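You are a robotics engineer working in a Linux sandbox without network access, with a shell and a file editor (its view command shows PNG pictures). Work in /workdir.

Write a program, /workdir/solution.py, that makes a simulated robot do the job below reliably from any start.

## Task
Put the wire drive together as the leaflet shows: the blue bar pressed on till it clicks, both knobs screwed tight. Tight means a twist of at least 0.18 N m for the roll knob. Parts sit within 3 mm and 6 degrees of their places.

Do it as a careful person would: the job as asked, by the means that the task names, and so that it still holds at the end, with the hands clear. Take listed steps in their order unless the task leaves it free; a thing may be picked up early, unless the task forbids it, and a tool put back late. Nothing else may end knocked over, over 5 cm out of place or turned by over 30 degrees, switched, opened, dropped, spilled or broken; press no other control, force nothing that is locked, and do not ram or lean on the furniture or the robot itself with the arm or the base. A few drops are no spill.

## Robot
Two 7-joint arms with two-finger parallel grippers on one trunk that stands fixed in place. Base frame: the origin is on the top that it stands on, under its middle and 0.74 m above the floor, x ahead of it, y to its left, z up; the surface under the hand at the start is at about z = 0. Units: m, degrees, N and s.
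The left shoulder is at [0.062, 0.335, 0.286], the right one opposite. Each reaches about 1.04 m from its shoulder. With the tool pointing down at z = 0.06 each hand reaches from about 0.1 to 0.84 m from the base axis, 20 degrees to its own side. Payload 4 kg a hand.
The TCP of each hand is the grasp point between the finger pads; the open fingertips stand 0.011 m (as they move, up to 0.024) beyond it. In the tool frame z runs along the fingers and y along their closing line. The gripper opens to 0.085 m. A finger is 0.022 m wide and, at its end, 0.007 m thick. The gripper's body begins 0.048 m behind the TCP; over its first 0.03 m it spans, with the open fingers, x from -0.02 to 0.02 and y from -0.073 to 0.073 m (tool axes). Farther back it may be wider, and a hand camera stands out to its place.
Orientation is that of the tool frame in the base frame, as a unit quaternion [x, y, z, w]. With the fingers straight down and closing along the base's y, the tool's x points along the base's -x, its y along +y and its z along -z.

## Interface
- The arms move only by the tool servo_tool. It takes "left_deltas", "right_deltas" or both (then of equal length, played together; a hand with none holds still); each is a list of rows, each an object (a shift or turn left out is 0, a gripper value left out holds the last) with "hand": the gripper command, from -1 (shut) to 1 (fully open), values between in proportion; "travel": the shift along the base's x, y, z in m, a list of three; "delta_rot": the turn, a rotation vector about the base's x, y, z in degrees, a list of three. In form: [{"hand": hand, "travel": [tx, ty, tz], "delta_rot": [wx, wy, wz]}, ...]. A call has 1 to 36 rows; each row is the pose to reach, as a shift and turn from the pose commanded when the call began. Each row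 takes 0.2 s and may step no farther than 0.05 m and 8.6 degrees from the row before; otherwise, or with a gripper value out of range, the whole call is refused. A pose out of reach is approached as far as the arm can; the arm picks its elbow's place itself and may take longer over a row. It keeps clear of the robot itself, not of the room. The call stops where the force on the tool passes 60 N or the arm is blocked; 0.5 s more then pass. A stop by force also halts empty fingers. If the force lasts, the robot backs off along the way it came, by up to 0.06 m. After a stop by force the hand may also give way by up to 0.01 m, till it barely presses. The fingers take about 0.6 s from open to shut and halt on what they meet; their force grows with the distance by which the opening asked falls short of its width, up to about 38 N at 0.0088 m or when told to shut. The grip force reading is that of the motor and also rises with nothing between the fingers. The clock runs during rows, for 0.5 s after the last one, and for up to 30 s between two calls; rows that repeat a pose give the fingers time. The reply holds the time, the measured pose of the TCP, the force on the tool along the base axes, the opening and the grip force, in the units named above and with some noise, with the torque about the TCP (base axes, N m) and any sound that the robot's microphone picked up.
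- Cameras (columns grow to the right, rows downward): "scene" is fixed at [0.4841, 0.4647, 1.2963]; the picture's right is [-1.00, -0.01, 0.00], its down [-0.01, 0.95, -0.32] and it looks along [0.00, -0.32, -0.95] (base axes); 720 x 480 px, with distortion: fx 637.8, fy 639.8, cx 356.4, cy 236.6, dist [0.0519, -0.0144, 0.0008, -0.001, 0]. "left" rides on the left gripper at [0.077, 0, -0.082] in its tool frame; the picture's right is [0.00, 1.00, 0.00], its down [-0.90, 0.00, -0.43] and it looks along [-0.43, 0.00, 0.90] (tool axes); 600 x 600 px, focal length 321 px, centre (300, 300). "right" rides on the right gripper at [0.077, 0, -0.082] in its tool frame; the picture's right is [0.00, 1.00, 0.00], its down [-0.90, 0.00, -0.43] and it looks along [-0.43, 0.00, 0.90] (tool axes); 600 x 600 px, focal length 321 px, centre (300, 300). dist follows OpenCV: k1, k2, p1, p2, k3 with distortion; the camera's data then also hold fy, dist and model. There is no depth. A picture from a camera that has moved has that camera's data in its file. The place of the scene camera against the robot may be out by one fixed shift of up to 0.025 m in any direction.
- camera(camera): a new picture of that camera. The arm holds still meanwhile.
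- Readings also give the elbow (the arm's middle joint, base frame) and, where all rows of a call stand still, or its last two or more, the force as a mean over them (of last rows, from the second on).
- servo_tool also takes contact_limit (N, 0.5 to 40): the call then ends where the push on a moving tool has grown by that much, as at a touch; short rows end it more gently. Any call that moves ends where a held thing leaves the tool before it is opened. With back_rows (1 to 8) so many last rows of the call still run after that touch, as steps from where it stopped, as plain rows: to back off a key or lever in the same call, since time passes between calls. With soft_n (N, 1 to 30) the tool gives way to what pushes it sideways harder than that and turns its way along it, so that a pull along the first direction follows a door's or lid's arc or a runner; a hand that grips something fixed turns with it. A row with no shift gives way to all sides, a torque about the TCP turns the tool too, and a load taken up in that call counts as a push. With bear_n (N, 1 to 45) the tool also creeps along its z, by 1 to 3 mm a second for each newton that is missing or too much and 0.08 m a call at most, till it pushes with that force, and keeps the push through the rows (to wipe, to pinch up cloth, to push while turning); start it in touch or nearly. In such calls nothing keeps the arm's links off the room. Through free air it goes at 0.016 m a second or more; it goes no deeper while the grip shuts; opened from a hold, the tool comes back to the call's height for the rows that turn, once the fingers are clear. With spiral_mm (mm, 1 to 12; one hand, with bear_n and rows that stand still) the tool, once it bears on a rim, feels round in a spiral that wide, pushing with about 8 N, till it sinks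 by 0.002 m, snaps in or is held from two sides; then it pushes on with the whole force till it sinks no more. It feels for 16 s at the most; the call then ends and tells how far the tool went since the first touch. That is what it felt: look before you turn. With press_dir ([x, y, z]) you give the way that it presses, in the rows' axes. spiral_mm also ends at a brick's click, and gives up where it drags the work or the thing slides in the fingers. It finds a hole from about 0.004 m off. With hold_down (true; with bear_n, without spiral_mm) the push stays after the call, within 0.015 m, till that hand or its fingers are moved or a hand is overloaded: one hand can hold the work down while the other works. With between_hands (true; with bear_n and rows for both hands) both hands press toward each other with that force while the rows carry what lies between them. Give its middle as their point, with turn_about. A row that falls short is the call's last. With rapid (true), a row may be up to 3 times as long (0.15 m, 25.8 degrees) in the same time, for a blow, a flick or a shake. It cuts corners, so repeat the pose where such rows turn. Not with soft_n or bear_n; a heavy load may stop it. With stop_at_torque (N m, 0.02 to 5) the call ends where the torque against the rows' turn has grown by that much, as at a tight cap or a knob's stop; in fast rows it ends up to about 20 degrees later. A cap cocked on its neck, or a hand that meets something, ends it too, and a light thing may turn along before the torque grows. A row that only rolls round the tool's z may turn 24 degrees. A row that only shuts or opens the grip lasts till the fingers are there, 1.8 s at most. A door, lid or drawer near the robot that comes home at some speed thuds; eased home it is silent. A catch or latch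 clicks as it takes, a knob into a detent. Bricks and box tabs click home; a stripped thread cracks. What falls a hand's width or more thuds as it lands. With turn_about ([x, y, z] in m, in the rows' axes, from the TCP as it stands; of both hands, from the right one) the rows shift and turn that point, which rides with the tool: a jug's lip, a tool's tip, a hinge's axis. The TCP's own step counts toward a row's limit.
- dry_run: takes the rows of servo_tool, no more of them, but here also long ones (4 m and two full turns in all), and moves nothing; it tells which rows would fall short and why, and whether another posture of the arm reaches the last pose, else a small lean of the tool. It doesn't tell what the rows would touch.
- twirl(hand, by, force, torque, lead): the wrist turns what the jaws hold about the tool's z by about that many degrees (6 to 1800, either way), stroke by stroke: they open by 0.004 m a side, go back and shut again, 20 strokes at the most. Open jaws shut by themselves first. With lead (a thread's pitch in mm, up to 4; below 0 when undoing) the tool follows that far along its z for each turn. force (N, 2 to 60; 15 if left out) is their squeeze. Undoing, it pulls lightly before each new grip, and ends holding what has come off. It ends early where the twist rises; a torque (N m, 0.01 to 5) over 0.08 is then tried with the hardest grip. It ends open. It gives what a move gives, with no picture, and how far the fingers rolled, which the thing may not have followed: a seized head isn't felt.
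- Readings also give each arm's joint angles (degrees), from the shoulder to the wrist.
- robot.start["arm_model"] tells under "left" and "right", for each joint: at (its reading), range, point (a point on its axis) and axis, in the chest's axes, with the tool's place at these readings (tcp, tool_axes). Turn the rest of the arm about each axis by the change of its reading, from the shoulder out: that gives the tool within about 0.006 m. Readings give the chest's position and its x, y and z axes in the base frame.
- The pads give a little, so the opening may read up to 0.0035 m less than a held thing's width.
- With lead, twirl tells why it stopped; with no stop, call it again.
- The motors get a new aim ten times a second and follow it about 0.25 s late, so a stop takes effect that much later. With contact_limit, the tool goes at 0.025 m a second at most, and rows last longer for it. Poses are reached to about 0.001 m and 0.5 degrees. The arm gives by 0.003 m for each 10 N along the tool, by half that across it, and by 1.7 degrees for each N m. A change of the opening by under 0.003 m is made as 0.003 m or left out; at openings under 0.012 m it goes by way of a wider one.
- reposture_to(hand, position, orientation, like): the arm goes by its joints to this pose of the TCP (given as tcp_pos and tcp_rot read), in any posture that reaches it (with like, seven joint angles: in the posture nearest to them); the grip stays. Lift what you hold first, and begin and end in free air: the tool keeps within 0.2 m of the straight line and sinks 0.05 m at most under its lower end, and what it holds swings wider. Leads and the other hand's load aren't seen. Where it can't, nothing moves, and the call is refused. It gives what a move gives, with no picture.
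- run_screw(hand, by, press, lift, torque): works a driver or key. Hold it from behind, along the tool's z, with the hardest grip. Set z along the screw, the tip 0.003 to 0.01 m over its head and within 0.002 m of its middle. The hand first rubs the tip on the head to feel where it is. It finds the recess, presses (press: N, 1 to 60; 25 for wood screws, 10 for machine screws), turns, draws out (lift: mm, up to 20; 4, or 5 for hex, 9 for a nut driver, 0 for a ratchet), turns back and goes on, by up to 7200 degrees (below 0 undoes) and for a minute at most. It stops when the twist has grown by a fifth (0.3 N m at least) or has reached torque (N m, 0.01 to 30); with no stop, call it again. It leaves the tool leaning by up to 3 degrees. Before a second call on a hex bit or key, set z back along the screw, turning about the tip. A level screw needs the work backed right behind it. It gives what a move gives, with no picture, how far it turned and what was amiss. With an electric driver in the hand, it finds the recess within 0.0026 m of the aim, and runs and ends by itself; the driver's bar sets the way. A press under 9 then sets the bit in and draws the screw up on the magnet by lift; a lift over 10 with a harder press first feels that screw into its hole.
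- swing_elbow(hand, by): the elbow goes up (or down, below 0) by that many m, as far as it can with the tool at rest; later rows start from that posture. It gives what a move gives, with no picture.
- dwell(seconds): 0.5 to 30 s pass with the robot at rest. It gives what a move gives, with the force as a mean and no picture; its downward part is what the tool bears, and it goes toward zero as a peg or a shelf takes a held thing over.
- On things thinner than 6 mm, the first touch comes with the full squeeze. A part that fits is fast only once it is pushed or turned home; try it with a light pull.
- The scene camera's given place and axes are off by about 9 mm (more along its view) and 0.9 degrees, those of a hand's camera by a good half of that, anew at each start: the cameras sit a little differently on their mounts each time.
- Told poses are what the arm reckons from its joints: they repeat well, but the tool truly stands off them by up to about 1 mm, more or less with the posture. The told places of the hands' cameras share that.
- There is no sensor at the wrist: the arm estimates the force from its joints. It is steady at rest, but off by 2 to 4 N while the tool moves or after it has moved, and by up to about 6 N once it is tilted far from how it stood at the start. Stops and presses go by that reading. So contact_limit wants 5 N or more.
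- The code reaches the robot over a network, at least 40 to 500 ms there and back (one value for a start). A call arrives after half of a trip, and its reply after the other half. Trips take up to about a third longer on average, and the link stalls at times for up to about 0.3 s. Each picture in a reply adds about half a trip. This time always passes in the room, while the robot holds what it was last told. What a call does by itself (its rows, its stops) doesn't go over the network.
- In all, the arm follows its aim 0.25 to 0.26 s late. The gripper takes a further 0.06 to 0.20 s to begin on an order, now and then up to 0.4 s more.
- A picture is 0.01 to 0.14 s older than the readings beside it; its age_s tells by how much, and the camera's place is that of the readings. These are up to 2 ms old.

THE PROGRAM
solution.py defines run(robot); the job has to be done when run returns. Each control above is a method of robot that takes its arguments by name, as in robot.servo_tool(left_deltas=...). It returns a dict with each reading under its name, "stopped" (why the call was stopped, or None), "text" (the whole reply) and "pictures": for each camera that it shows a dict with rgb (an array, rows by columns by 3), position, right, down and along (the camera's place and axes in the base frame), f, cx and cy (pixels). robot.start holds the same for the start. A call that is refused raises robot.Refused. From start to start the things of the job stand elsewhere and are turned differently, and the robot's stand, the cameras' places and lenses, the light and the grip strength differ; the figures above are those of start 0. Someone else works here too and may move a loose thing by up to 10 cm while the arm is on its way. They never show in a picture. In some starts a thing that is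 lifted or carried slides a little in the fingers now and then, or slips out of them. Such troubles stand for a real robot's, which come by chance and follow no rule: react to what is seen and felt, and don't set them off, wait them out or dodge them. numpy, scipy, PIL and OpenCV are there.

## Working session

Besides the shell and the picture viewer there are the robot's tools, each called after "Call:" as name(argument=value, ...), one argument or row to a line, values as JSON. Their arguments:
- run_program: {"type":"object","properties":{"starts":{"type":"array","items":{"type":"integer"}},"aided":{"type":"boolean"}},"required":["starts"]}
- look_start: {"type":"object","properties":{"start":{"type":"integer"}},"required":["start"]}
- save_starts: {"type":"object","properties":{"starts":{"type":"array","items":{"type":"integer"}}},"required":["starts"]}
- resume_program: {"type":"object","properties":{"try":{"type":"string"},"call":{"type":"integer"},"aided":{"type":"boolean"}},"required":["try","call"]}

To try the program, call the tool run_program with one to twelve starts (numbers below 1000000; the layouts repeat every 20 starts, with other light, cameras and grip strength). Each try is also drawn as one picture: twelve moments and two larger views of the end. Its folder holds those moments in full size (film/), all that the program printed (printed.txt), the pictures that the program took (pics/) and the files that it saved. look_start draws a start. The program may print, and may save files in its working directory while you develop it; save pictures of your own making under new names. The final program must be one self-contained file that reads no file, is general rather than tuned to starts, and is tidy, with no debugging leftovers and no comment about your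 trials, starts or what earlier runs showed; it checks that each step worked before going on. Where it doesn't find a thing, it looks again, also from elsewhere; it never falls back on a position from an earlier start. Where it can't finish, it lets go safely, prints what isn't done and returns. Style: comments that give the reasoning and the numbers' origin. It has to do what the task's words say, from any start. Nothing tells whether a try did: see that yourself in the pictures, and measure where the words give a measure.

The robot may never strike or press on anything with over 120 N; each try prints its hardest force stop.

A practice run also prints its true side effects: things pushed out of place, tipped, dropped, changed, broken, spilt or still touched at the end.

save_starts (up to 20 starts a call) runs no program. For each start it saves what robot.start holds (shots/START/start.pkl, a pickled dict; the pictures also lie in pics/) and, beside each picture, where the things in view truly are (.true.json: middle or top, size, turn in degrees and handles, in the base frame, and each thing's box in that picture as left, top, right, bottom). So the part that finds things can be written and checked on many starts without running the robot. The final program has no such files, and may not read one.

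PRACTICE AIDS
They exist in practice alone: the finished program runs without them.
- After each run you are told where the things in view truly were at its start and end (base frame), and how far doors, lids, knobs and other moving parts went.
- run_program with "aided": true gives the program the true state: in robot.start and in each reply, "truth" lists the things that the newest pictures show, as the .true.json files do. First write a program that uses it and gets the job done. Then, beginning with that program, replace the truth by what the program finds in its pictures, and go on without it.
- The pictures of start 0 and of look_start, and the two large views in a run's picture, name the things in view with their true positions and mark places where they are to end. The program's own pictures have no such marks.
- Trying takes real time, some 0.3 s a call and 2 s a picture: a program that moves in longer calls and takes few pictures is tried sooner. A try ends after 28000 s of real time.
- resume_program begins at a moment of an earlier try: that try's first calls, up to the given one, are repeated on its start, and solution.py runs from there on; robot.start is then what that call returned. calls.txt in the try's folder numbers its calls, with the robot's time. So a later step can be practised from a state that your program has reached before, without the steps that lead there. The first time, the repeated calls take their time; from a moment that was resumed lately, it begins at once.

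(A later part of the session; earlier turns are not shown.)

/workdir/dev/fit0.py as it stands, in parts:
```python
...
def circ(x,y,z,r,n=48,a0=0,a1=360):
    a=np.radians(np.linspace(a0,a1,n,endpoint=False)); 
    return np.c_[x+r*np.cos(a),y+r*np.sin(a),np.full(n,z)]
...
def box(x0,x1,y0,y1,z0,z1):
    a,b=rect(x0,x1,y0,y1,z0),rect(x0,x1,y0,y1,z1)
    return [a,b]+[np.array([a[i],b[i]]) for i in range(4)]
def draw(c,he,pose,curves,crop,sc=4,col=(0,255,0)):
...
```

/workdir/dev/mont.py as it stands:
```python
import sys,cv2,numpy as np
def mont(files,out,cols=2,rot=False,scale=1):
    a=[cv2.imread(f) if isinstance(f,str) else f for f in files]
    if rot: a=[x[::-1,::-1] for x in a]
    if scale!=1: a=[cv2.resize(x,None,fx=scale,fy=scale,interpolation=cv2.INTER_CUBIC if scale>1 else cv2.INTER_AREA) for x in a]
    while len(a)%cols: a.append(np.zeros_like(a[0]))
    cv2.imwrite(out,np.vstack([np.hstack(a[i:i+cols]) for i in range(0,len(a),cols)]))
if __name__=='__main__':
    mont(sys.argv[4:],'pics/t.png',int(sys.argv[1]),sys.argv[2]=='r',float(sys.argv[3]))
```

Call:
run_program(
  starts=[10,11,12,13,14,15,16,17,18,19],
)

```text
start 10: the program ran to its end; ended at 9 s after 10 calls; force stops 0; side effects: none; picture: runs/014_start10/film.png
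truly, at the start (base frame, m): drive roll middle [0.764, 0.059, 0.006], turned -21.0 degrees; pressure roll middle [0.748, 0.253, 0.006], turned 37.0 degrees; drive roll middle [0.513, 0.145, 0.006], turned 155.0 degrees; pressure roll middle [0.44, 0.133, 0.006], turned 131.0 degrees; wire guide middle [0.716, 0.166, 0.013], turned -98.0 degrees; roll knob middle [0.731, -0.022, 0.016], turned -95.0 degrees; roll knob middle [0.672, -0.059, 0.016], turned 138.0 degrees; keeper bar middle [0.25, 0.03, 0.008], turned -68.0 degrees; leaflet middle [0.565, -0.221, 0.133], turned -173.0 degrees
truly, at the end (base frame, m): drive roll middle [0.764, 0.059, 0.006], turned -21.0 degrees; pressure roll middle [0.748, 0.253, 0.006], turned 37.0 degrees; drive roll middle [0.513, 0.145, 0.006], turned 155.0 degrees; pressure roll middle [0.44, 0.133, 0.006], turned 131.0 degrees; wire guide middle [0.716, 0.166, 0.013], turned -98.0 degrees; roll knob middle [0.731, -0.022, 0.016], turned -95.0 degrees; roll knob middle [0.672, -0.059, 0.016], turned 138.0 degrees; keeper bar middle [0.25, 0.03, 0.008], turned -68.0 degrees; leaflet middle [0.565, -0.221, 0.133], turned -173.0 degrees

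start 11: the program ran to its end; ended at 9 s after 10 calls; force stops 0; side effects: none; picture: runs/014_start11/film.png
truly, at the start (base frame, m): drive roll middle [0.753, -0.03, 0.006], turned 176.0 degrees; pressure roll middle [0.831, 0.088, 0.006], turned -23.0 degrees; drive roll middle [0.222, 0.08, 0.006], turned 57.0 degrees; pressure roll middle [0.56, -0.086, 0.006], turned -92.0 degrees; wire guide middle [0.635, 0.075, 0.013], turned 5.0 degrees; roll knob middle [0.682, -0.109, 0.016], turned 33.0 degrees; roll knob middle [0.578, 0.086, 0.016], turned -135.0 degrees; keeper bar middle [0.412, 0.164, 0.008], turned 144.0 degrees; leaflet middle [0.548, -0.29, 0.133], turned 167.0 degrees
truly, at the end (base frame, m): drive roll middle [0.753, -0.03, 0.006], turned 176.0 degrees; pressure roll middle [0.831, 0.088, 0.006], turned -23.0 degrees; drive roll middle [0.222, 0.08, 0.006], turned 57.0 degrees; pressure roll middle [0.56, -0.086, 0.006], turned -92.0 degrees; wire guide middle [0.635, 0.075, 0.013], turned 5.0 degrees; roll knob middle [0.682, -0.109, 0.016], turned 33.0 degrees; roll knob middle [0.578, 0.086, 0.016], turned -135.0 degrees; keeper bar middle [0.412, 0.164, 0.008], turned 144.0 degrees; leaflet middle [0.548, -0.29, 0.133], turned 167.0 degrees

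start 12: the program ran to its end; ended at 10 s after 10 calls; force stops 0; side effects: none; picture: runs/014_start12/film.png
truly, at the start (base frame, m): drive roll middle [0.667, -0.066, 0.006], turned -155.0 degrees; pressure roll middle [0.738, -0.049, 0.006], turned -52.0 degrees; drive roll middle [0.32, 0.085, 0.006], turned 102.0 degrees; pressure roll middle [0.448, 0.096, 0.006], turned 26.0 degrees; wire guide middle [0.692, 0.032, 0.013], turned 40.0 degrees; roll knob middle [0.738, -0.216, 0.016], turned 150.0 degrees; roll knob middle [0.369, -0.039, 0.016], turned -54.0 degrees; keeper bar middle [0.226, 0.121, 0.008], turned -89.0 degrees; leaflet middle [0.465, -0.267, 0.133], turned 176.0 degrees
truly, at the end (base frame, m): drive roll middle [0.667, -0.066, 0.006], turned -155.0 degrees; pressure roll middle [0.738, -0.049, 0.006], turned -52.0 degrees; drive roll middle [0.32, 0.085, 0.006], turned 102.0 degrees; pressure roll middle [0.448, 0.096, 0.006], turned 26.0 degrees; wire guide middle [0.692, 0.032, 0.013], turned 40.0 degrees; roll knob middle [0.738, -0.216, 0.016], turned 150.0 degrees; roll knob middle [0.369, -0.039, 0.016], turned -54.0 degrees; keeper bar middle [0.226, 0.121, 0.008], turned -89.0 degrees; leaflet middle [0.465, -0.267, 0.133], turned 176.0 degrees

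start 13: the program ran to its end; ended at 10 s after 10 calls; force stops 0; side effects: none; picture: runs/014_start13/film.png
truly, at the start (base frame, m): drive roll middle [0.731, 0.129, 0.006], turned 50.0 degrees; pressure roll middle [0.589, 0.107, 0.006], turned -5.0 degrees; drive roll middle [0.342, -0.028, 0.006], turned -5.0 degrees; pressure roll middle [0.306, -0.15, 0.006], turned 103.0 degrees; wire guide middle [0.744, 0.019, 0.013], turned 43.0 degrees; roll knob middle [0.688, 0.22, 0.016], turned -134.0 degrees; roll knob middle [0.516, 0.255, 0.016], turned 158.0 degrees; keeper bar middle [0.26, 0.014, 0.008], turned -20.0 degrees; leaflet middle [0.612, -0.246, 0.133], turned -171.0 degrees
truly, at the end (base frame, m): drive roll middle [0.731, 0.129, 0.006], turned 50.0 degrees; pressure roll middle [0.589, 0.107, 0.006], turned -5.0 degrees; drive roll middle [0.342, -0.028, 0.006], turned -5.0 degrees; pressure roll middle [0.306, -0.15, 0.006], turned 103.0 degrees; wire guide middle [0.744, 0.019, 0.013], turned 43.0 degrees; roll knob middle [0.688, 0.22, 0.016], turned -134.0 degrees; roll knob middle [0.516, 0.255, 0.016], turned 158.0 degrees; keeper bar middle [0.26, 0.014, 0.008], turned -20.0 degrees; leaflet middle [0.612, -0.246, 0.133], turned -171.0 degrees

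start 14: the program ran to its end; ended at 9 s after 10 calls; force stops 0; side effects: none; picture: runs/014_start14/film.png
truly, at the start (base frame, m): drive roll middle [0.427, -0.066, 0.006], turned 90.0 degrees; pressure roll middle [0.391, 0.144, 0.006], turned 139.0 degrees; drive roll middle [0.341, -0.065, 0.006], turned -113.0 degrees; pressure roll middle [0.313, -0.141, 0.006], turned -167.0 degrees; wire guide middle [0.736, 0.025, 0.013], turned -152.0 degrees; roll knob middle [0.531, 0.103, 0.016], turned 167.0 degrees; roll knob middle [0.387, 0.069, 0.016], turned -148.0 degrees; keeper bar middle [0.604, -0.105, 0.008], turned 105.0 degrees; leaflet middle [0.628, -0.315, 0.133], turned -173.0 degrees
truly, at the end (base frame, m): drive roll middle [0.427, -0.066, 0.006], turned 90.0 degrees; pressure roll middle [0.391, 0.144, 0.006], turned 139.0 degrees; drive roll middle [0.341, -0.065, 0.006], turned -113.0 degrees; pressure roll middle [0.313, -0.141, 0.006], turned -167.0 degrees; wire guide middle [0.736, 0.025, 0.013], turned -152.0 degrees; roll knob middle [0.531, 0.103, 0.016], turned 167.0 degrees; roll knob middle [0.387, 0.069, 0.016], turned -148.0 degrees; keeper bar middle [0.604, -0.105, 0.008], turned 105.0 degrees

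start 15: the program ran to its end; ended at 8 s after 10 calls; force stops 0; side effects: none; picture: runs/014_start15/film.png
truly, at the start (base frame, m): drive roll middle [0.742, 0.103, 0.006], turned -121.0 degrees; pressure roll middle [0.702, -0.006, 0.006], turned 110.0 degrees; drive roll middle [0.547, 0.114, 0.006], turned -115.0 degrees; pressure roll middle [0.309, -0.027, 0.006], turned -14.0 degrees; wire guide middle [0.689, -0.061, 0.013], turned 150.0 degrees; roll knob middle [0.739, -0.109, 0.016], turned -44.0 degrees; roll knob middle [0.539, -0.099, 0.016], turned -76.0 degrees; keeper bar middle [0.348, -0.09, 0.008], turned 9.0 degrees; leaflet middle [0.563, -0.274, 0.133], turned -176.0 degrees
truly, at the end (base frame, m): drive roll middle [0.742, 0.103, 0.006], turned -121.0 degrees; pressure roll middle [0.702, -0.006, 0.006], turned 110.0 degrees; drive roll middle [0.547, 0.114, 0.006], turned -115.0 degrees; pressure roll middle [0.309, -0.027, 0.006], turned -14.0 degrees; wire guide middle [0.689, -0.061, 0.013], turned 150.0 degrees; roll knob middle [0.739, -0.109, 0.016], turned -44.0 degrees; roll knob middle [0.539, -0.099, 0.016], turned -76.0 degrees; keeper bar middle [0.348, -0.09, 0.008], turned 9.0 degrees; leaflet middle [0.563, -0.274, 0.133], turned -176.0 degrees

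start 16: the program ran to its end; ended at 11 s after 10 calls; force stops 0; side effects: none; picture: runs/014_start16/film.png
truly, at the start (base frame, m): drive roll middle [0.688, 0.099, 0.006], turned 111.0 degrees; pressure roll middle [0.813, -0.088, 0.006], turned 42.0 degrees; drive roll middle [0.451, 0.123, 0.006], turned -166.0 degrees; pressure roll middle [0.563, 0.168, 0.006], turned -51.0 degrees; wire guide middle [0.602, -0.073, 0.013], turned -142.0 degrees; roll knob middle [0.744, 0.047, 0.016], turned 106.0 degrees; roll knob middle [0.274, -0.084, 0.016], turned -55.0 degrees; keeper bar middle [0.271, 0.047, 0.008], turned -27.0 degrees; leaflet middle [0.528, -0.251, 0.133], turned 173.0 degrees
truly, at the end (base frame, m): drive roll middle [0.688, 0.099, 0.006], turned 111.0 degrees; pressure roll middle [0.813, -0.088, 0.006], turned 42.0 degrees; drive roll middle [0.451, 0.123, 0.006], turned -166.0 degrees; pressure roll middle [0.563, 0.168, 0.006], turned -51.0 degrees; wire guide middle [0.602, -0.073, 0.013], turned -142.0 degrees; roll knob middle [0.744, 0.047, 0.016], turned 106.0 degrees; roll knob middle [0.274, -0.084, 0.016], turned -55.0 degrees; keeper bar middle [0.271, 0.047, 0.008], turned -27.0 degrees; leaflet middle [0.528, -0.251, 0.133], turned 173.0 degrees

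start 17: the program ran to its end; ended at 8 s after 10 calls; force stops 0; side effects: none; picture: runs/014_start17/film.png
truly, at the start (base frame, m): drive roll middle [0.718, 0.244, 0.006], turned 159.0 degrees; pressure roll middle [0.559, 0.105, 0.006], turned 66.0 degrees; drive roll middle [0.482, -0.075, 0.006], turned 86.0 degrees; pressure roll middle [0.222, -0.125, 0.006], turned -31.0 degrees; wire guide middle [0.606, -0.086, 0.013], turned 125.0 degrees; roll knob middle [0.695, -0.114, 0.016], turned 45.0 degrees; roll knob middle [0.423, -0.109, 0.016], turned 74.0 degrees; keeper bar middle [0.34, 0.037, 0.008], turned 161.0 degrees; leaflet middle [0.469, -0.299, 0.133], turned 178.0 degrees
truly, at the end (base frame, m): drive roll middle [0.718, 0.244, 0.006], turned 159.0 degrees; pressure roll middle [0.559, 0.105, 0.006], turned 66.0 degrees; drive roll middle [0.482, -0.075, 0.006], turned 86.0 degrees; pressure roll middle [0.222, -0.125, 0.006], turned -31.0 degrees; wire guide middle [0.606, -0.086, 0.013], turned 125.0 degrees; roll knob middle [0.695, -0.114, 0.016], turned 45.0 degrees; roll knob middle [0.423, -0.109, 0.016], turned 74.0 degrees; keeper bar middle [0.34, 0.037, 0.008], turned 161.0 degrees; leaflet middle [0.469, -0.299, 0.133], turned 178.0 degrees

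start 18: the program ran to its end; ended at 10 s after 10 calls; force stops 0; side effects: none; picture: runs/014_start18/film.png
truly, at the start (base frame, m): drive roll middle [0.764, 0.092, 0.006], turned -134.0 degrees; pressure roll middle [0.759, 0.15, 0.006], turned -88.0 degrees; drive roll middle [0.555, 0.16, 0.006], turned -131.0 degrees; pressure roll middle [0.315, -0.09, 0.006], turned 174.0 degrees; wire guide middle [0.679, -0.063, 0.013], turned 99.0 degrees; roll knob middle [0.72, 0.034, 0.016], turned 105.0 degrees; roll knob middle [0.476, 0.22, 0.016], turned -131.0 degrees; keeper bar middle [0.269, 0.01, 0.008], turned 172.0 degrees; leaflet middle [0.463, -0.267, 0.133], turned 174.0 degrees
truly, at the end (base frame, m): drive roll middle [0.764, 0.092, 0.006], turned -134.0 degrees; pressure roll middle [0.759, 0.15, 0.006], turned -88.0 degrees; drive roll middle [0.555, 0.16, 0.006], turned -131.0 degrees; pressure roll middle [0.315, -0.09, 0.006], turned 174.0 degrees; wire guide middle [0.679, -0.063, 0.013], turned 99.0 degrees; roll knob middle [0.72, 0.034, 0.016], turned 105.0 degrees; roll knob middle [0.476, 0.22, 0.016], turned -131.0 degrees; keeper bar middle [0.269, 0.01, 0.008], turned 172.0 degrees; leaflet middle [0.463, -0.267, 0.133], turned 174.0 degrees

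start 19: the program ran to its end; ended at 9 s after 10 calls; force stops 0; side effects: none; picture: runs/014_start19/film.png
truly, at the start (base frame, m): drive roll middle [0.757, -0.002, 0.006], turned 173.0 degrees; pressure roll middle [0.634, 0.201, 0.006], turned 94.0 degrees; drive roll middle [0.381, 0.095, 0.006], turned 106.0 degrees; pressure roll middle [0.349, -0.001, 0.006], turned -16.0 degrees; wire guide middle [0.67, 0.037, 0.013], turned 159.0 degrees; roll knob middle [0.642, 0.133, 0.016], turned 7.0 degrees; roll knob middle [0.2, -0.095, 0.016], turned 6.0 degrees; keeper bar middle [0.605, -0.046, 0.008], turned 3.0 degrees; leaflet middle [0.526, -0.222, 0.133], turned -172.0 degrees
truly, at the end (base frame, m): drive roll middle [0.757, -0.002, 0.006], turned 173.0 degrees; pressure roll middle [0.634, 0.201, 0.006], turned 94.0 degrees; drive roll middle [0.381, 0.095, 0.006], turned 106.0 degrees; pressure roll middle [0.349, -0.001, 0.006], turned -16.0 degrees; wire guide middle [0.67, 0.037, 0.013], turned 159.0 degrees; roll knob middle [0.642, 0.133, 0.016], turned 7.0 degrees; roll knob middle [0.2, -0.095, 0.016], turned 6.0 degrees; keeper bar middle [0.605, -0.046, 0.008], turned 3.0 degrees; leaflet middle [0.526, -0.222, 0.133], turned -172.0 degrees
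```

```bash
cd /workdir; cat > dev/data.py <<'E'
import pickle,json,glob,numpy as np
np.set_printoptions(precision=1,suppress=True,linewidth=200)
def survey(i): return pickle.load(open(f'/workdir/runs/0{13+i//10}_start{i}/log.pkl','rb'))
def truth(i):
    T={}
    for c in ['scene','left','right']:
        for t in json.load(open(f'/workdir/shots/{i%20}/pics/000_{c}.true.json'))['things']: T[(t['name'],tuple(t['centre']))]=t
    return [(t['name'],np.array(t['centre'])*1e3,t['yaw']) for t in T.values()]
E
cat > dev/t_leaf.py <<'E'
import sys; sys.path.insert(0,'/workdir/dev')
from data import *; import cv2,time,itertools
from scipy.spatial.transform import Rotation as Rot
def Rz(a): return Rot.from_euler('z',a,degrees=True).as_matrix()
def cam(c): return np.array([c['right'],c['down'],c['along']]).T,np.array(c['position'])*1e3
def points(L):
    sift=cv2.SIFT_create(contrastThreshold=0.02); F=[]
    for c in L:
        k,d=sift.detectAndCompute(cv2.cvtColor(c['rgb'],cv2.COLOR_RGB2GRAY),None)
        R,t=cam(c); r=np.c_[(np.array([x.pt for x in k])-299.5)/c['f'],np.ones(len(k))]@R.T
        F.append((t,r/np.linalg.norm(r,axis=1)[:,None],d,c['hand']))
    out=[]
    for (ta,ra,da,ha),(tb,rb,db,hb) in itertools.combinations(F,2):
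        if ha!=hb: continue
        m=np.array([(a.queryIdx,a.trainIdx) for a,b in cv2.BFMatcher().knnMatch(da,db,k=2) if a.distance<0.8*b.distance])
        u,v=ra[m[:,0]],rb[m[:,1]]; n=np.cross(u,v); nn=(n*n).sum(1)+1e-9
        s=(np.cross(tb-ta,v)*n).sum(1)/nn; gap=np.abs(n@(tb-ta))/np.sqrt(nn)
        P=ta+s[:,None]*u; out.append(P[(gap<4)&(s>100)&(s<900)&(nn>0.01)])
    return np.vstack(out)
for i in range(20):
    t0=time.time(); P=points(survey(i)); P=P[(P[:,2]>5)&(P[:,2]<280)]
    _,c,yaw=[t for t in truth(i) if t[0]=='leaflet'][0]
    Q=(P-[*c[:2],0])@Rz(yaw)
    k=(np.abs(Q[:,0])<230)&(np.abs(Q[:,1]+96-0.49*Q[:,2])<25)
    A=np.c_[np.ones(k.sum()),Q[k,0],Q[k,2]]; co=np.linalg.lstsq(A,Q[k,1],rcond=None)[0]
    r=Q[k,1]-A@co
    print(i,len(P),k.sum(),co.round(3).tolist(),'res',np.median(np.abs(r)).round(1),'x',np.percentile(Q[k,0],[0,1,99,100]),'z',np.percentile(Q[k,2],[0,100]),round(time.time()-t0,1))
E
python3 dev/t_leaf.py
```

```text
0 199 136 [-106.944, -0.004, 0.612] res 2.3 x [-212.9 -197.6  172.3  181.2] z [ 18.8 230.8] 0.6
1 249 186 [-103.675, -0.013, 0.59] res 2.0 x [-208.5 -202.6  180.6  189.3] z [ 16.  262.4] 0.4
2 292 200 [-101.897, 0.004, 0.572] res 1.5 x [-220.4 -211.3  172.4  200.4] z [  5.2 252.3] 0.5
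3 219 127 [-95.069, 0.007, 0.578] res 1.6 x [-225.7 -214.6  186.8  194.1] z [  7.9 257.2] 0.4
4 364 343 [-97.958, 0.012, 0.552] res 2.2 x [-198.8 -195.7  190.9  195.8] z [  9.2 264.7] 0.4
5 445 414 [-93.061, -0.0, 0.57] res 1.5 x [-210.5 -194.1  172.4  193.6] z [  7.7 262.2] 0.5
6 171 104 [-93.225, 0.005, 0.585] res 0.9 x [-205.1 -202.2  178.2  189.9] z [ 14.8 241. ] 0.4
7 242 190 [-100.818, -0.013, 0.555] res 2.5 x [-200.4 -194.5  191.   216.5] z [  5.4 253.8] 0.4
8 318 207 [-99.202, -0.003, 0.56] res 2.2 x [-197.3 -195.2  193.2  218.4] z [  7.9 260.7] 0.5
9 204 136 [-98.199, -0.009, 0.585] res 1.7 x [-207.3 -188.3  169.6  176.5] z [ 10.3 234.8] 0.5
10 257 200 [-102.164, 0.003, 0.579] res 1.7 x [-198.3 -194.9  173.7  207.4] z [  5.3 257.1] 0.5
11 227 152 [-102.215, 0.018, 0.544] res 2.5 x [-218.2 -209.9  170.6  185.6] z [  7.3 278.4] 0.4
12 230 149 [-101.236, -0.012, 0.568] res 1.5 x [-203.9 -202.   168.3  172.7] z [  6.9 260.1] 0.5
13 316 214 [-99.125, -0.028, 0.621] res 4.9 x [-216.6 -203.4  192.3  202.6] z [  9.5 226.5] 0.4
14 258 192 [-95.096, -0.008, 0.577] res 2.0 x [-207.9 -202.2  178.6  196.4] z [ 11.1 253.1] 0.4
15 397 290 [-100.265, -0.011, 0.571] res 2.4 x [-198.2 -191.6  197.1  202.6] z [  5.  268.3] 0.5
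16 285 194 [-106.032, -0.004, 0.582] res 1.4 x [-214.4 -207.   188.8  209. ] z [ 19.6 266.6] 0.5
17 209 106 [-96.63, -0.002, 0.595] res 2.5 x [-217.3 -208.1  190.9  205.1] z [ 24.4 249.6] 0.5
18 207 138 [-100.755, -0.02, 0.6] res 2.0 x [-209.2 -208.6  173.5  179.8] z [  8.1 256.9] 0.4
19 391 307 [-96.331, -0.003, 0.562] res 1.4 x [-225.7 -207.8  189.1  218.8] z [  6.7 262.9] 0.5
```

```bash
cd /workdir; cat > dev/t_base.py <<'E'
import sys; sys.path.insert(0,'/workdir/dev')
from data import *; import cv2,time,itertools
from mont import mont
from scipy.spatial.transform import Rotation as Rot
def Rz(a): return Rot.from_euler('z',a,degrees=True).as_matrix()
def cam(c): return np.array([c['right'],c['down'],c['along']]).T,np.array(c['position'])*1e3
CELL=2.5
X,Y=np.meshgrid(np.arange(-100,1000,CELL),np.arange(-600,600,CELL))
def ortho(c,z):
    R,t=cam(c); q=(np.stack([X,Y,0*X+z],-1)-t)@R; uv=(q[...,:2]/np.maximum(q[...,2:],1)*c['f']+299.5).astype(np.float32)
    return cv2.remap(cv2.GaussianBlur(c['rgb'],(0,0),0.8),uv[...,0],uv[...,1],cv2.INTER_LINEAR,borderMode=cv2.BORDER_REPLICATE)
def templ(yaw):
    g=np.arange(-44,45)*CELL; P=np.stack([*np.meshgrid(g,g),np.zeros((89,89))],-1)@Rz(yaw); x,y=P[...,0],P[...,1]
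    plate=(np.abs(x)<60)&(np.abs(y-1)<41); motor=(np.abs(x+25)<10)&(y<-62)&(y>-100)
    dark=(np.hypot(np.abs(x)-34,y-19)<11)|(np.hypot(np.abs(x)-34,y+15.5)<8)|motor
    return (~dark).astype(np.float32),(plate|motor).astype(np.float32)
ims=[]
for i in range(20):
    t0=time.time(); res=[]
    for c in survey(i):
        o=ortho(c,60); g=np.minimum(o.mean(2).astype(np.float32),150); g2=g*g; best=(0,)
        for yaw in range(0,360,10):
            T,M=templ(yaw); n=M.sum(); T=(T-(T*M).sum()/n)*M; T/=np.linalg.norm(T)
            a=cv2.filter2D(g,-1,T); m=cv2.filter2D(g,-1,M); v=cv2.filter2D(g2,-1,M)-m*m/n
            s=a/np.sqrt(np.maximum(v,0)+n*100); j=np.unravel_index(s.argmax(),s.shape)
            best=max(best,(round(float(s[j]),2),X[j],Y[j],yaw))
        res.append(best)
    print(i,[tuple(map(float,r)) for r in sorted(res)[::-1]],round(time.time()-t0,1))
E
python3 dev/t_base.py
```

```text
0 [(0.79, 532.5, 10.0, 0.0), (0.78, 535.0, 10.0, 0.0), (0.76, 527.5, -2.5, 0.0), (0.73, 527.5, -5.0, 0.0), (0.57, 997.5, 152.5, 180.0), (0.57, 810.0, -2.5, 330.0)] 8.1
1 [(0.76, 530.0, 57.5, 0.0), (0.76, 525.0, 50.0, 0.0), (0.74, 525.0, 50.0, 0.0), (0.73, 532.5, 57.5, 0.0), (0.71, 527.5, 57.5, 0.0), (0.6, 760.0, -390.0, 330.0)] 7.7
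2 [(0.75, 485.0, 55.0, 0.0), (0.75, 480.0, 50.0, 0.0), (0.75, 477.5, 52.5, 0.0), (0.74, 480.0, 57.5, 0.0), (0.73, 480.0, 52.5, 0.0), (0.71, 487.5, 55.0, 0.0)] 7.8
3 [(0.82, 530.0, -5.0, 0.0), (0.8, 532.5, -2.5, 0.0), (0.8, 530.0, -2.5, 0.0), (0.78, 527.5, -7.5, 0.0), (0.74, 530.0, -7.5, 0.0), (0.61, 767.5, -377.5, 350.0)] 7.9
4 [(0.74, 262.5, -50.0, 140.0), (0.7, 255.0, -52.5, 140.0), (0.64, 260.0, -50.0, 140.0), (0.6, 777.5, -7.5, 70.0), (0.58, 415.0, 25.0, 310.0), (0.57, 755.0, 282.5, 130.0)] 7.6
5 [(0.74, 265.0, -42.5, 140.0), (0.72, 260.0, -47.5, 140.0), (0.62, 267.5, -42.5, 140.0), (0.61, 772.5, -15.0, 90.0), (0.57, 967.5, 85.0, 30.0), (0.57, 760.0, 275.0, 130.0)] 7.4
6 [(0.78, 527.5, 0.0, 0.0), (0.76, 527.5, -10.0, 0.0), (0.74, 525.0, -2.5, 0.0), (0.73, 532.5, -10.0, 0.0), (0.6, 522.5, -2.5, 0.0), (0.58, 677.5, 325.0, 90.0)] 8.9
7 [(0.77, 522.5, 0.0, 0.0), (0.76, 525.0, 0.0, 0.0), (0.74, 527.5, 2.5, 0.0), (0.74, 525.0, 2.5, 0.0), (0.68, 525.0, 5.0, 0.0), (0.61, 520.0, 0.0, 0.0)] 8.7
8 [(0.76, 525.0, 0.0, 0.0), (0.76, 522.5, 2.5, 0.0), (0.73, 525.0, 2.5, 0.0), (0.71, 525.0, 2.5, 0.0), (0.66, 520.0, 2.5, 0.0), (0.62, 522.5, 2.5, 0.0)] 8.9
9 [(0.76, 535.0, 2.5, 0.0), (0.75, 530.0, 2.5, 0.0), (0.73, 522.5, -5.0, 0.0), (0.72, 525.0, -2.5, 0.0), (0.59, 495.0, -342.5, 60.0), (0.57, 922.5, 352.5, 40.0)] 9.7
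10 [(0.73, 580.0, 52.5, 0.0), (0.73, 577.5, 52.5, 0.0), (0.72, 577.5, 47.5, 0.0), (0.7, 577.5, 47.5, 0.0), (0.7, 577.5, 47.5, 0.0), (0.58, 712.5, 447.5, 90.0)] 9.7
11 [(0.75, 535.0, 5.0, 0.0), (0.74, 532.5, 5.0, 0.0), (0.73, 530.0, 2.5, 0.0), (0.69, 532.5, 2.5, 0.0), (0.65, 530.0, 5.0, 0.0), (0.62, 530.0, 7.5, 0.0)] 9.1
12 [(0.76, 527.5, 5.0, 0.0), (0.75, 532.5, 0.0, 0.0), (0.74, 525.0, 5.0, 0.0), (0.72, 532.5, 2.5, 0.0), (0.62, 532.5, 0.0, 0.0), (0.58, 755.0, -345.0, 110.0)] 9.3
13 [(0.75, 585.0, -10.0, 0.0), (0.73, 582.5, -10.0, 0.0), (0.72, 580.0, -7.5, 0.0), (0.71, 575.0, -10.0, 0.0), (0.67, 590.0, -10.0, 0.0), (0.58, 732.5, 325.0, 90.0)] 9.5
14 [(0.78, 525.0, -2.5, 0.0), (0.76, 522.5, -5.0, 0.0), (0.74, 530.0, -5.0, 0.0), (0.73, 535.0, -2.5, 0.0), (0.63, 520.0, -2.5, 0.0), (0.58, 747.5, 337.5, 90.0)] 10.0
15 [(0.79, 517.5, 7.5, 0.0), (0.79, 512.5, 7.5, 0.0), (0.76, 527.5, 0.0, 0.0), (0.74, 527.5, 0.0, 0.0), (0.69, 527.5, -2.5, 0.0), (0.6, 642.5, -297.5, 140.0)] 10.0
16 [(0.79, 535.0, 2.5, 0.0), (0.78, 535.0, 2.5, 0.0), (0.77, 530.0, 2.5, 0.0), (0.76, 527.5, 2.5, 0.0), (0.68, 527.5, 5.0, 0.0), (0.59, 532.5, 5.0, 0.0)] 8.7
17 [(0.79, 582.5, -2.5, 0.0), (0.77, 565.0, -5.0, 0.0), (0.75, 570.0, -5.0, 0.0), (0.74, 580.0, -2.5, 0.0), (0.63, 652.5, -5.0, 0.0), (0.61, 650.0, -345.0, 350.0)] 8.6
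18 [(0.74, 535.0, 55.0, 0.0), (0.73, 537.5, 55.0, 0.0), (0.73, 535.0, 40.0, 0.0), (0.72, 532.5, 37.5, 0.0), (0.72, 530.0, 55.0, 0.0), (0.59, 525.0, 82.5, 70.0)] 8.9
19 [(0.77, 532.5, 52.5, 0.0), (0.76, 522.5, 42.5, 0.0), (0.74, 525.0, 42.5, 0.0), (0.73, 535.0, 50.0, 0.0), (0.73, 527.5, 52.5, 0.0), (0.59, 472.5, -337.5, 70.0)] 8.1
```

```bash
cd /workdir; python3 - <<'E'
import pickle,sys,cv2,numpy as np
sys.path.insert(0,'dev'); from mont import mont
L=pickle.load(open('runs/009_start0/log.pkl','rb'))+pickle.load(open('runs/010_start0/log.pkl','rb'))
print([(i,c['tag']) for i,c in enumerate(L)])
ims=[np.ascontiguousarray(c['rgb'][::-1,::-1,::-1][60:360,130:470]) for c in L if c['tag'] in('hover','open','touch')]
mont(ims[:12],'pics/t.png',4,False,1.4)
E
```

```text
[(0, 'open'), (1, 'shut'), (2, 'hover'), (3, 'in'), (4, 'after'), (5, 'open'), (6, 'shut'), (7, 'hover'), (8, 'in'), (9, 'after'), (10, 'open'), (11, 'shut'), (12, 'hover'), (13, 'in'), (14, 'after'), (15, 'open'), (16, 'shut'), (17, 'hover'), (18, 'in'), (19, 'after'), (20, 'open'), (21, 'shut'), (22, 'hover'), (23, 'in'), (24, 'after'), (25, 'open'), (26, 'shut'), (27, 'hover'), (28, 'in'), (29, 'after'), (30, 'pressed'), (31, 'open'), (32, 'shut'), (33, 'hover'), (34, 'touch'), (35, 'tw'), (36, 'tw'), (37, 'tw'), (38, 'tw'), (39, 'tw'), (40, 'tw'), (41, 'tw'), (42, 'tw'), (43, 'end')]
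```

View /workdir/pics/t.png

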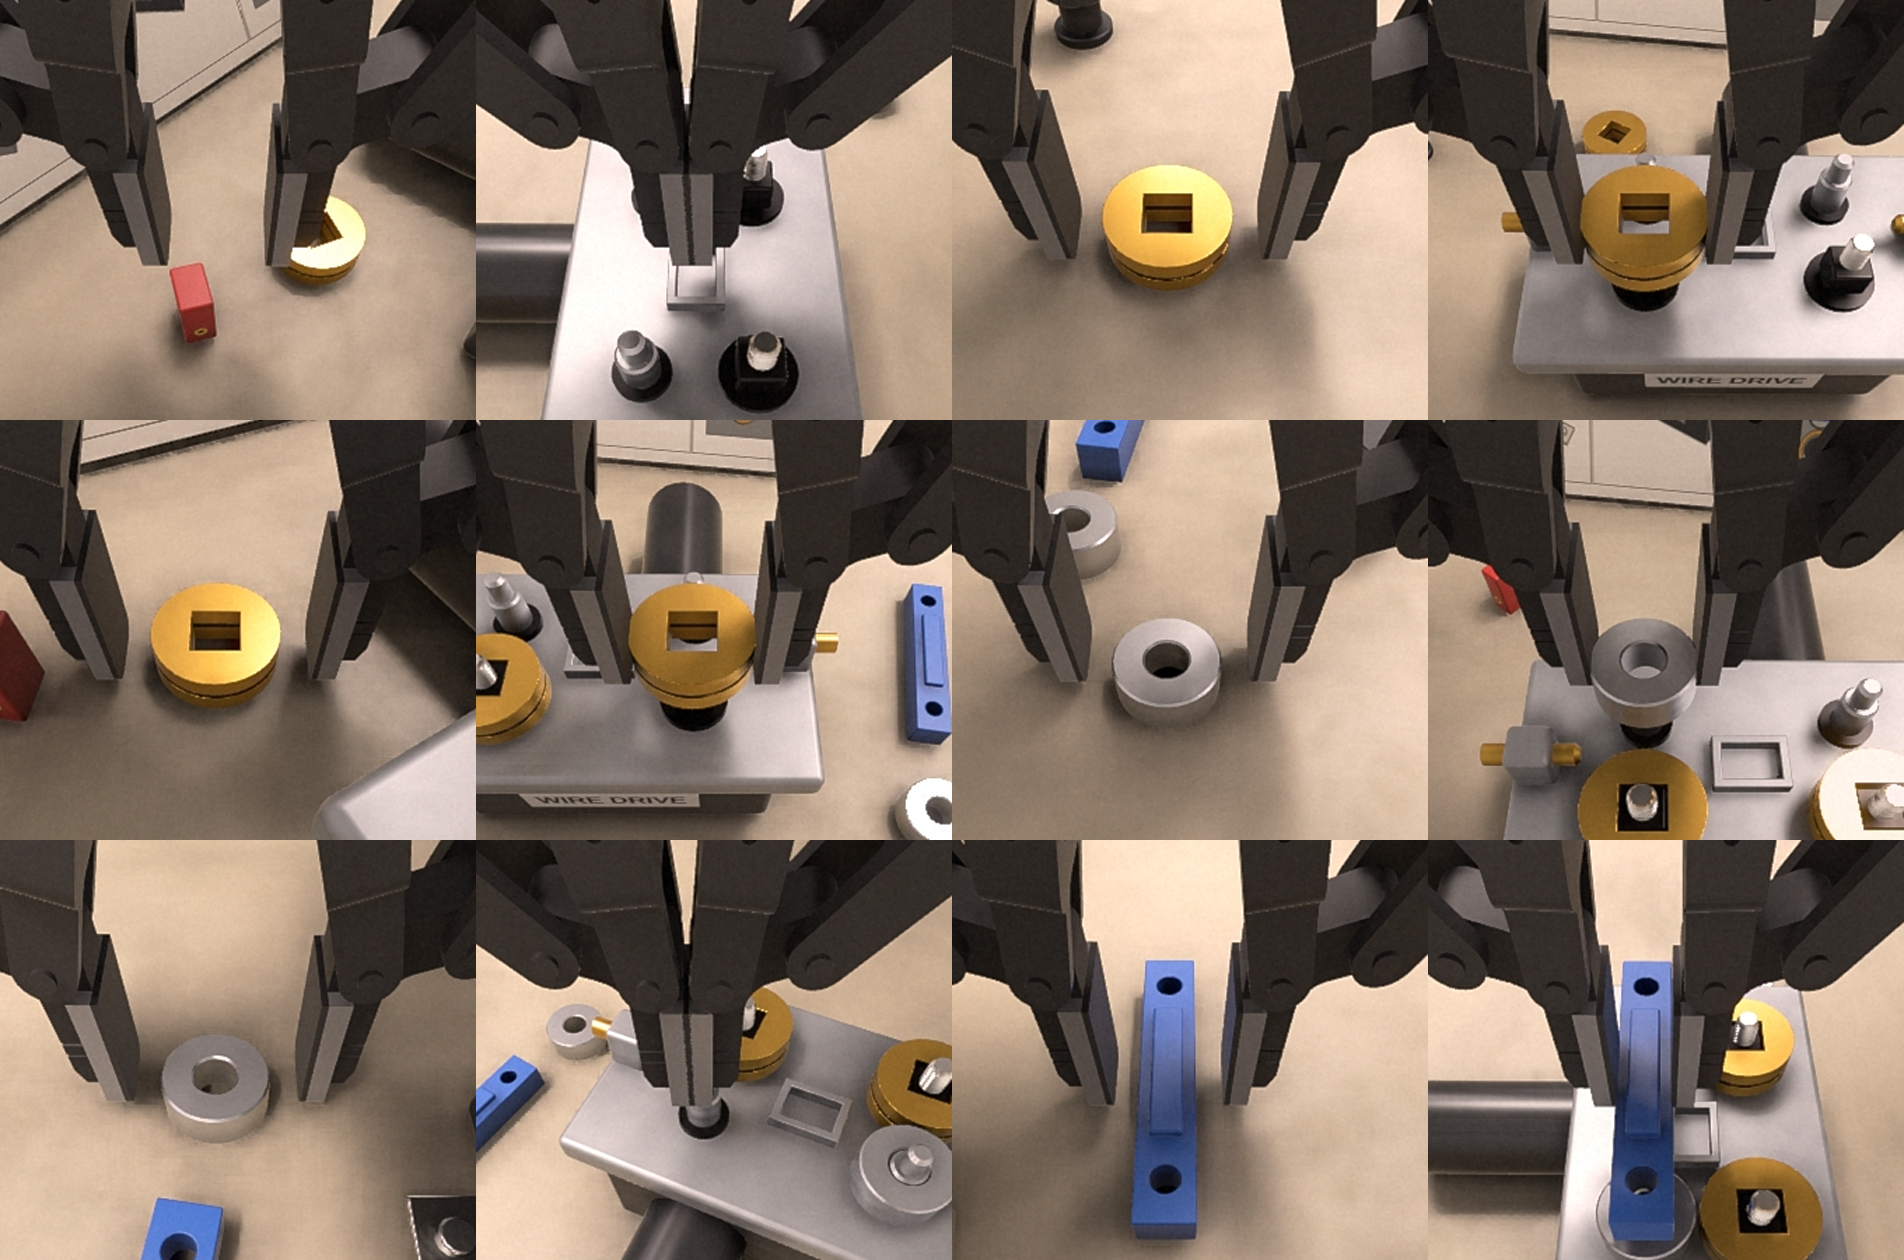

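```bash
cd /workdir; cat > dev/t_col.py <<'E'
import sys; sys.path.insert(0,'/workdir/dev')
from data import *; import cv2
from mont import mont
def cam(c): return np.array([c['right'],c['down'],c['along']]).T,np.array(c['position'])*1e3
rows=[]
def feats(rgb):
    small=cv2.resize(rgb,(75,75),interpolation=cv2.INTER_AREA).copy()
    small[46:]=small[45:16:-1]
    tab=cv2.resize(cv2.medianBlur(small,25),(600,600),interpolation=cv2.INTER_LINEAR)
    d=np.log(cv2.GaussianBlur(rgb,(0,0),0.7)+8.)-np.log(tab+8.)
    return d.mean(2),d[...,0]-d[...,1],d[...,2]-(d[...,0]+d[...,1])/2
for i in range(20):
    L=survey(i); tiles=[]
    for kind in('pressure roll','roll knob','drive roll'):
      for n,p,yaw in [t for t in truth(i) if t[0]==kind][:2 if kind!='drive roll' else 1]:
        best=None
        for c in L:
            if (c['hand']=='right')!=(i in(4,5)): continue
            R,t=cam(c); q=(p-t)@R; uv=q[:2]/q[2]*320.8+299.5
            sc=np.hypot(uv[0]-300,uv[1]-200)
            if best is None or sc<best[0]: best=(sc,c,uv)
        _,c,uv=best; lum,u,v=feats(c['rgb'])
        g=lambda a:cv2.getRectSubPix(a,(44,44),tuple(map(float,uv)))
        gr=lambda a,k:np.repeat(np.clip(128+k*g(a.astype(np.float32)),0,255).astype(np.uint8)[...,None],3,2)
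        tiles+= [g(np.ascontiguousarray(c['rgb'][:,:,::-1])),gr(lum,100),gr(v,400)]
    rows.append(np.hstack(tiles))
im=np.hstack([np.vstack(rows[:10]),np.vstack(rows[10:])]); cv2.imwrite('pics/t.png',cv2.resize(im,None,fx=1.5,fy=1.5,interpolation=cv2.INTER_CUBIC))
E
python3 dev/t_col.py
```

```text
(no output)
```

View /workdir/pics/t.png

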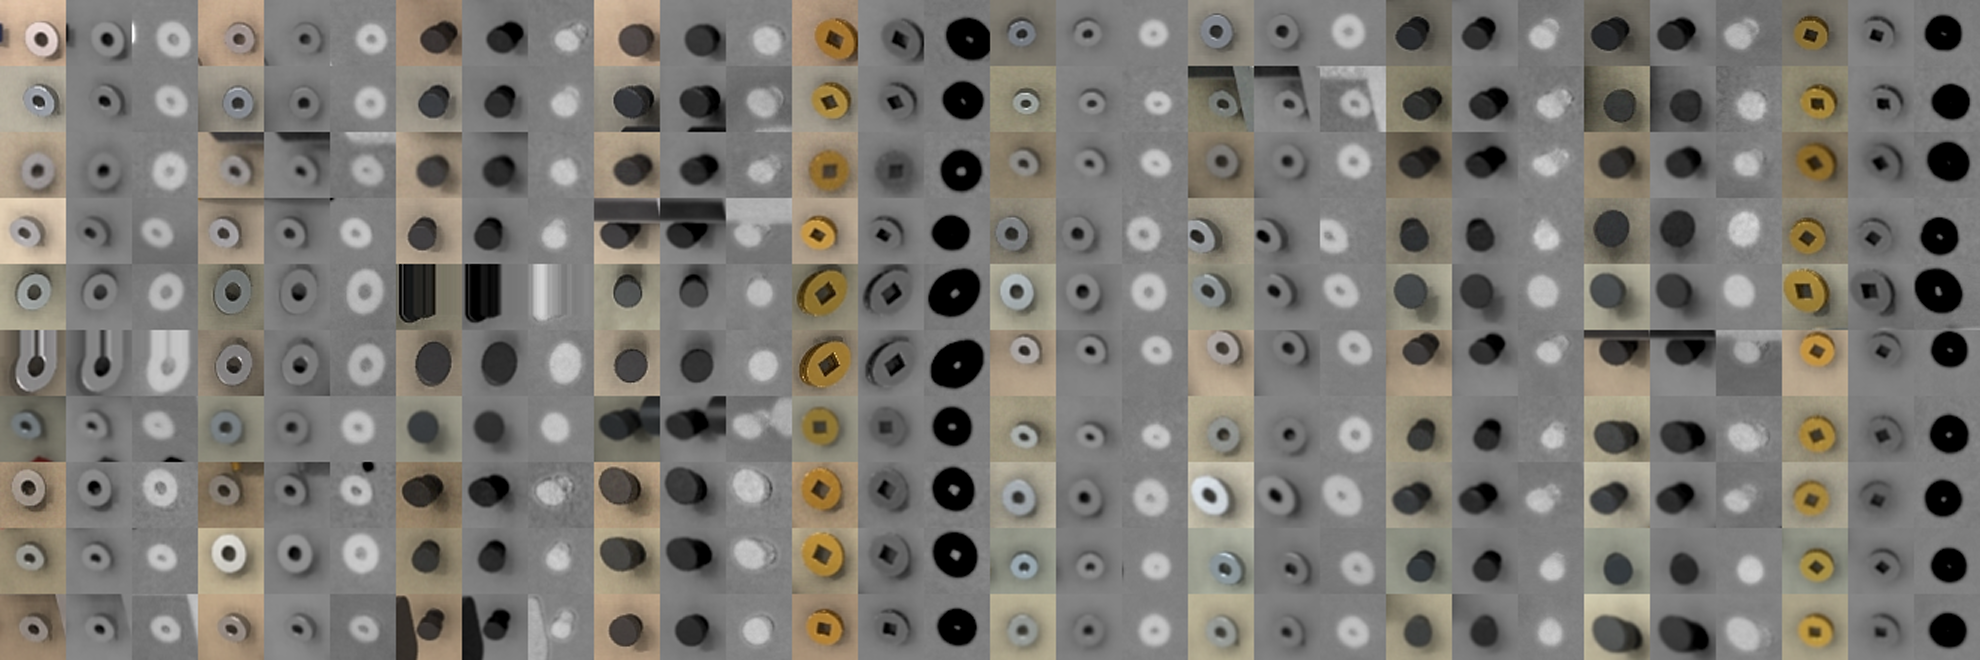

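```bash
cd /workdir; cat > dev/t_ov.py <<'E'
import sys; sys.path.insert(0,'/workdir/dev')
from fit0 import *
x=pickle.load(open('/tmp/x0.pkl','rb')); print(x if not isinstance(x,dict) else {k:round(float(v),2) for k,v in x.items() if len(k)<5})
he=np.array([x['h%d'%i] for i in range(6)]); pose=np.array([x['x'],x['y'],x['z'],x['yaw']])
L=pickle.load(open('runs/005_start0/log.pkl','rb'))
def rod(x,z,r,y): 
    a=np.linspace(0,6.283,30); return np.c_[x+r*np.cos(a),0*a+y,z+r*np.sin(a)]
cur=box(-76,76,-44,47,46,58)+box(-66,66,-36,39,0,46)+box(-96,96,-11,13,0,3)+[rod(-25,27,20,-125),rod(-25,27,20,-40)]
ims=[draw(L[i],he,pose,cur,(0,600,0,600),sc=1) for i in (8,9,10)]
L=pickle.load(open('runs/008_start0/log.pkl','rb')); print(len(L),[c['position'] for c in L])
cur=[circ(0,0,0,42),circ(0,0,45,42)]+box(-65,65,-30,30,75,90)
ims+=[draw(c,he,np.zeros(4),cur,(0,600,0,600),sc=1) for c in L[-3:]]
mont([np.ascontiguousarray(i) for i in ims],'pics/t.png',3)
E
python3 dev/t_ov.py
```

```text
{'h0': -5.29, 'h1': -4.05, 'h2': -4.6, 'h3': 0.02, 'h4': -0.38, 'h5': -0.24, 'x': 529.34, 'y': 0.5, 'z': -1.15, 'yaw': 0.18, 'sx': 34.06, 'sy': 17.29, 'rd': 11.84, 'rp': 8.83, 'zd': 60.9, 'zp': 61.1, 'sw': 9.59, 'sh': 6.56, 'sc': -1.79, 'sz': 62.42, 'scx': -0.1}
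7 [array([ 0.4  , -0.08 ,  0.439]), array([ 0.4  , -0.08 ,  0.439]), array([ 0.4  , -0.08 ,  0.439]), array([ 0.4  , -0.08 ,  0.439]), array([ 0.4  , -0.08 ,  0.439]), array([0.266, 0.187, 0.281]), array([0.247, 0.   , 0.281])]
```

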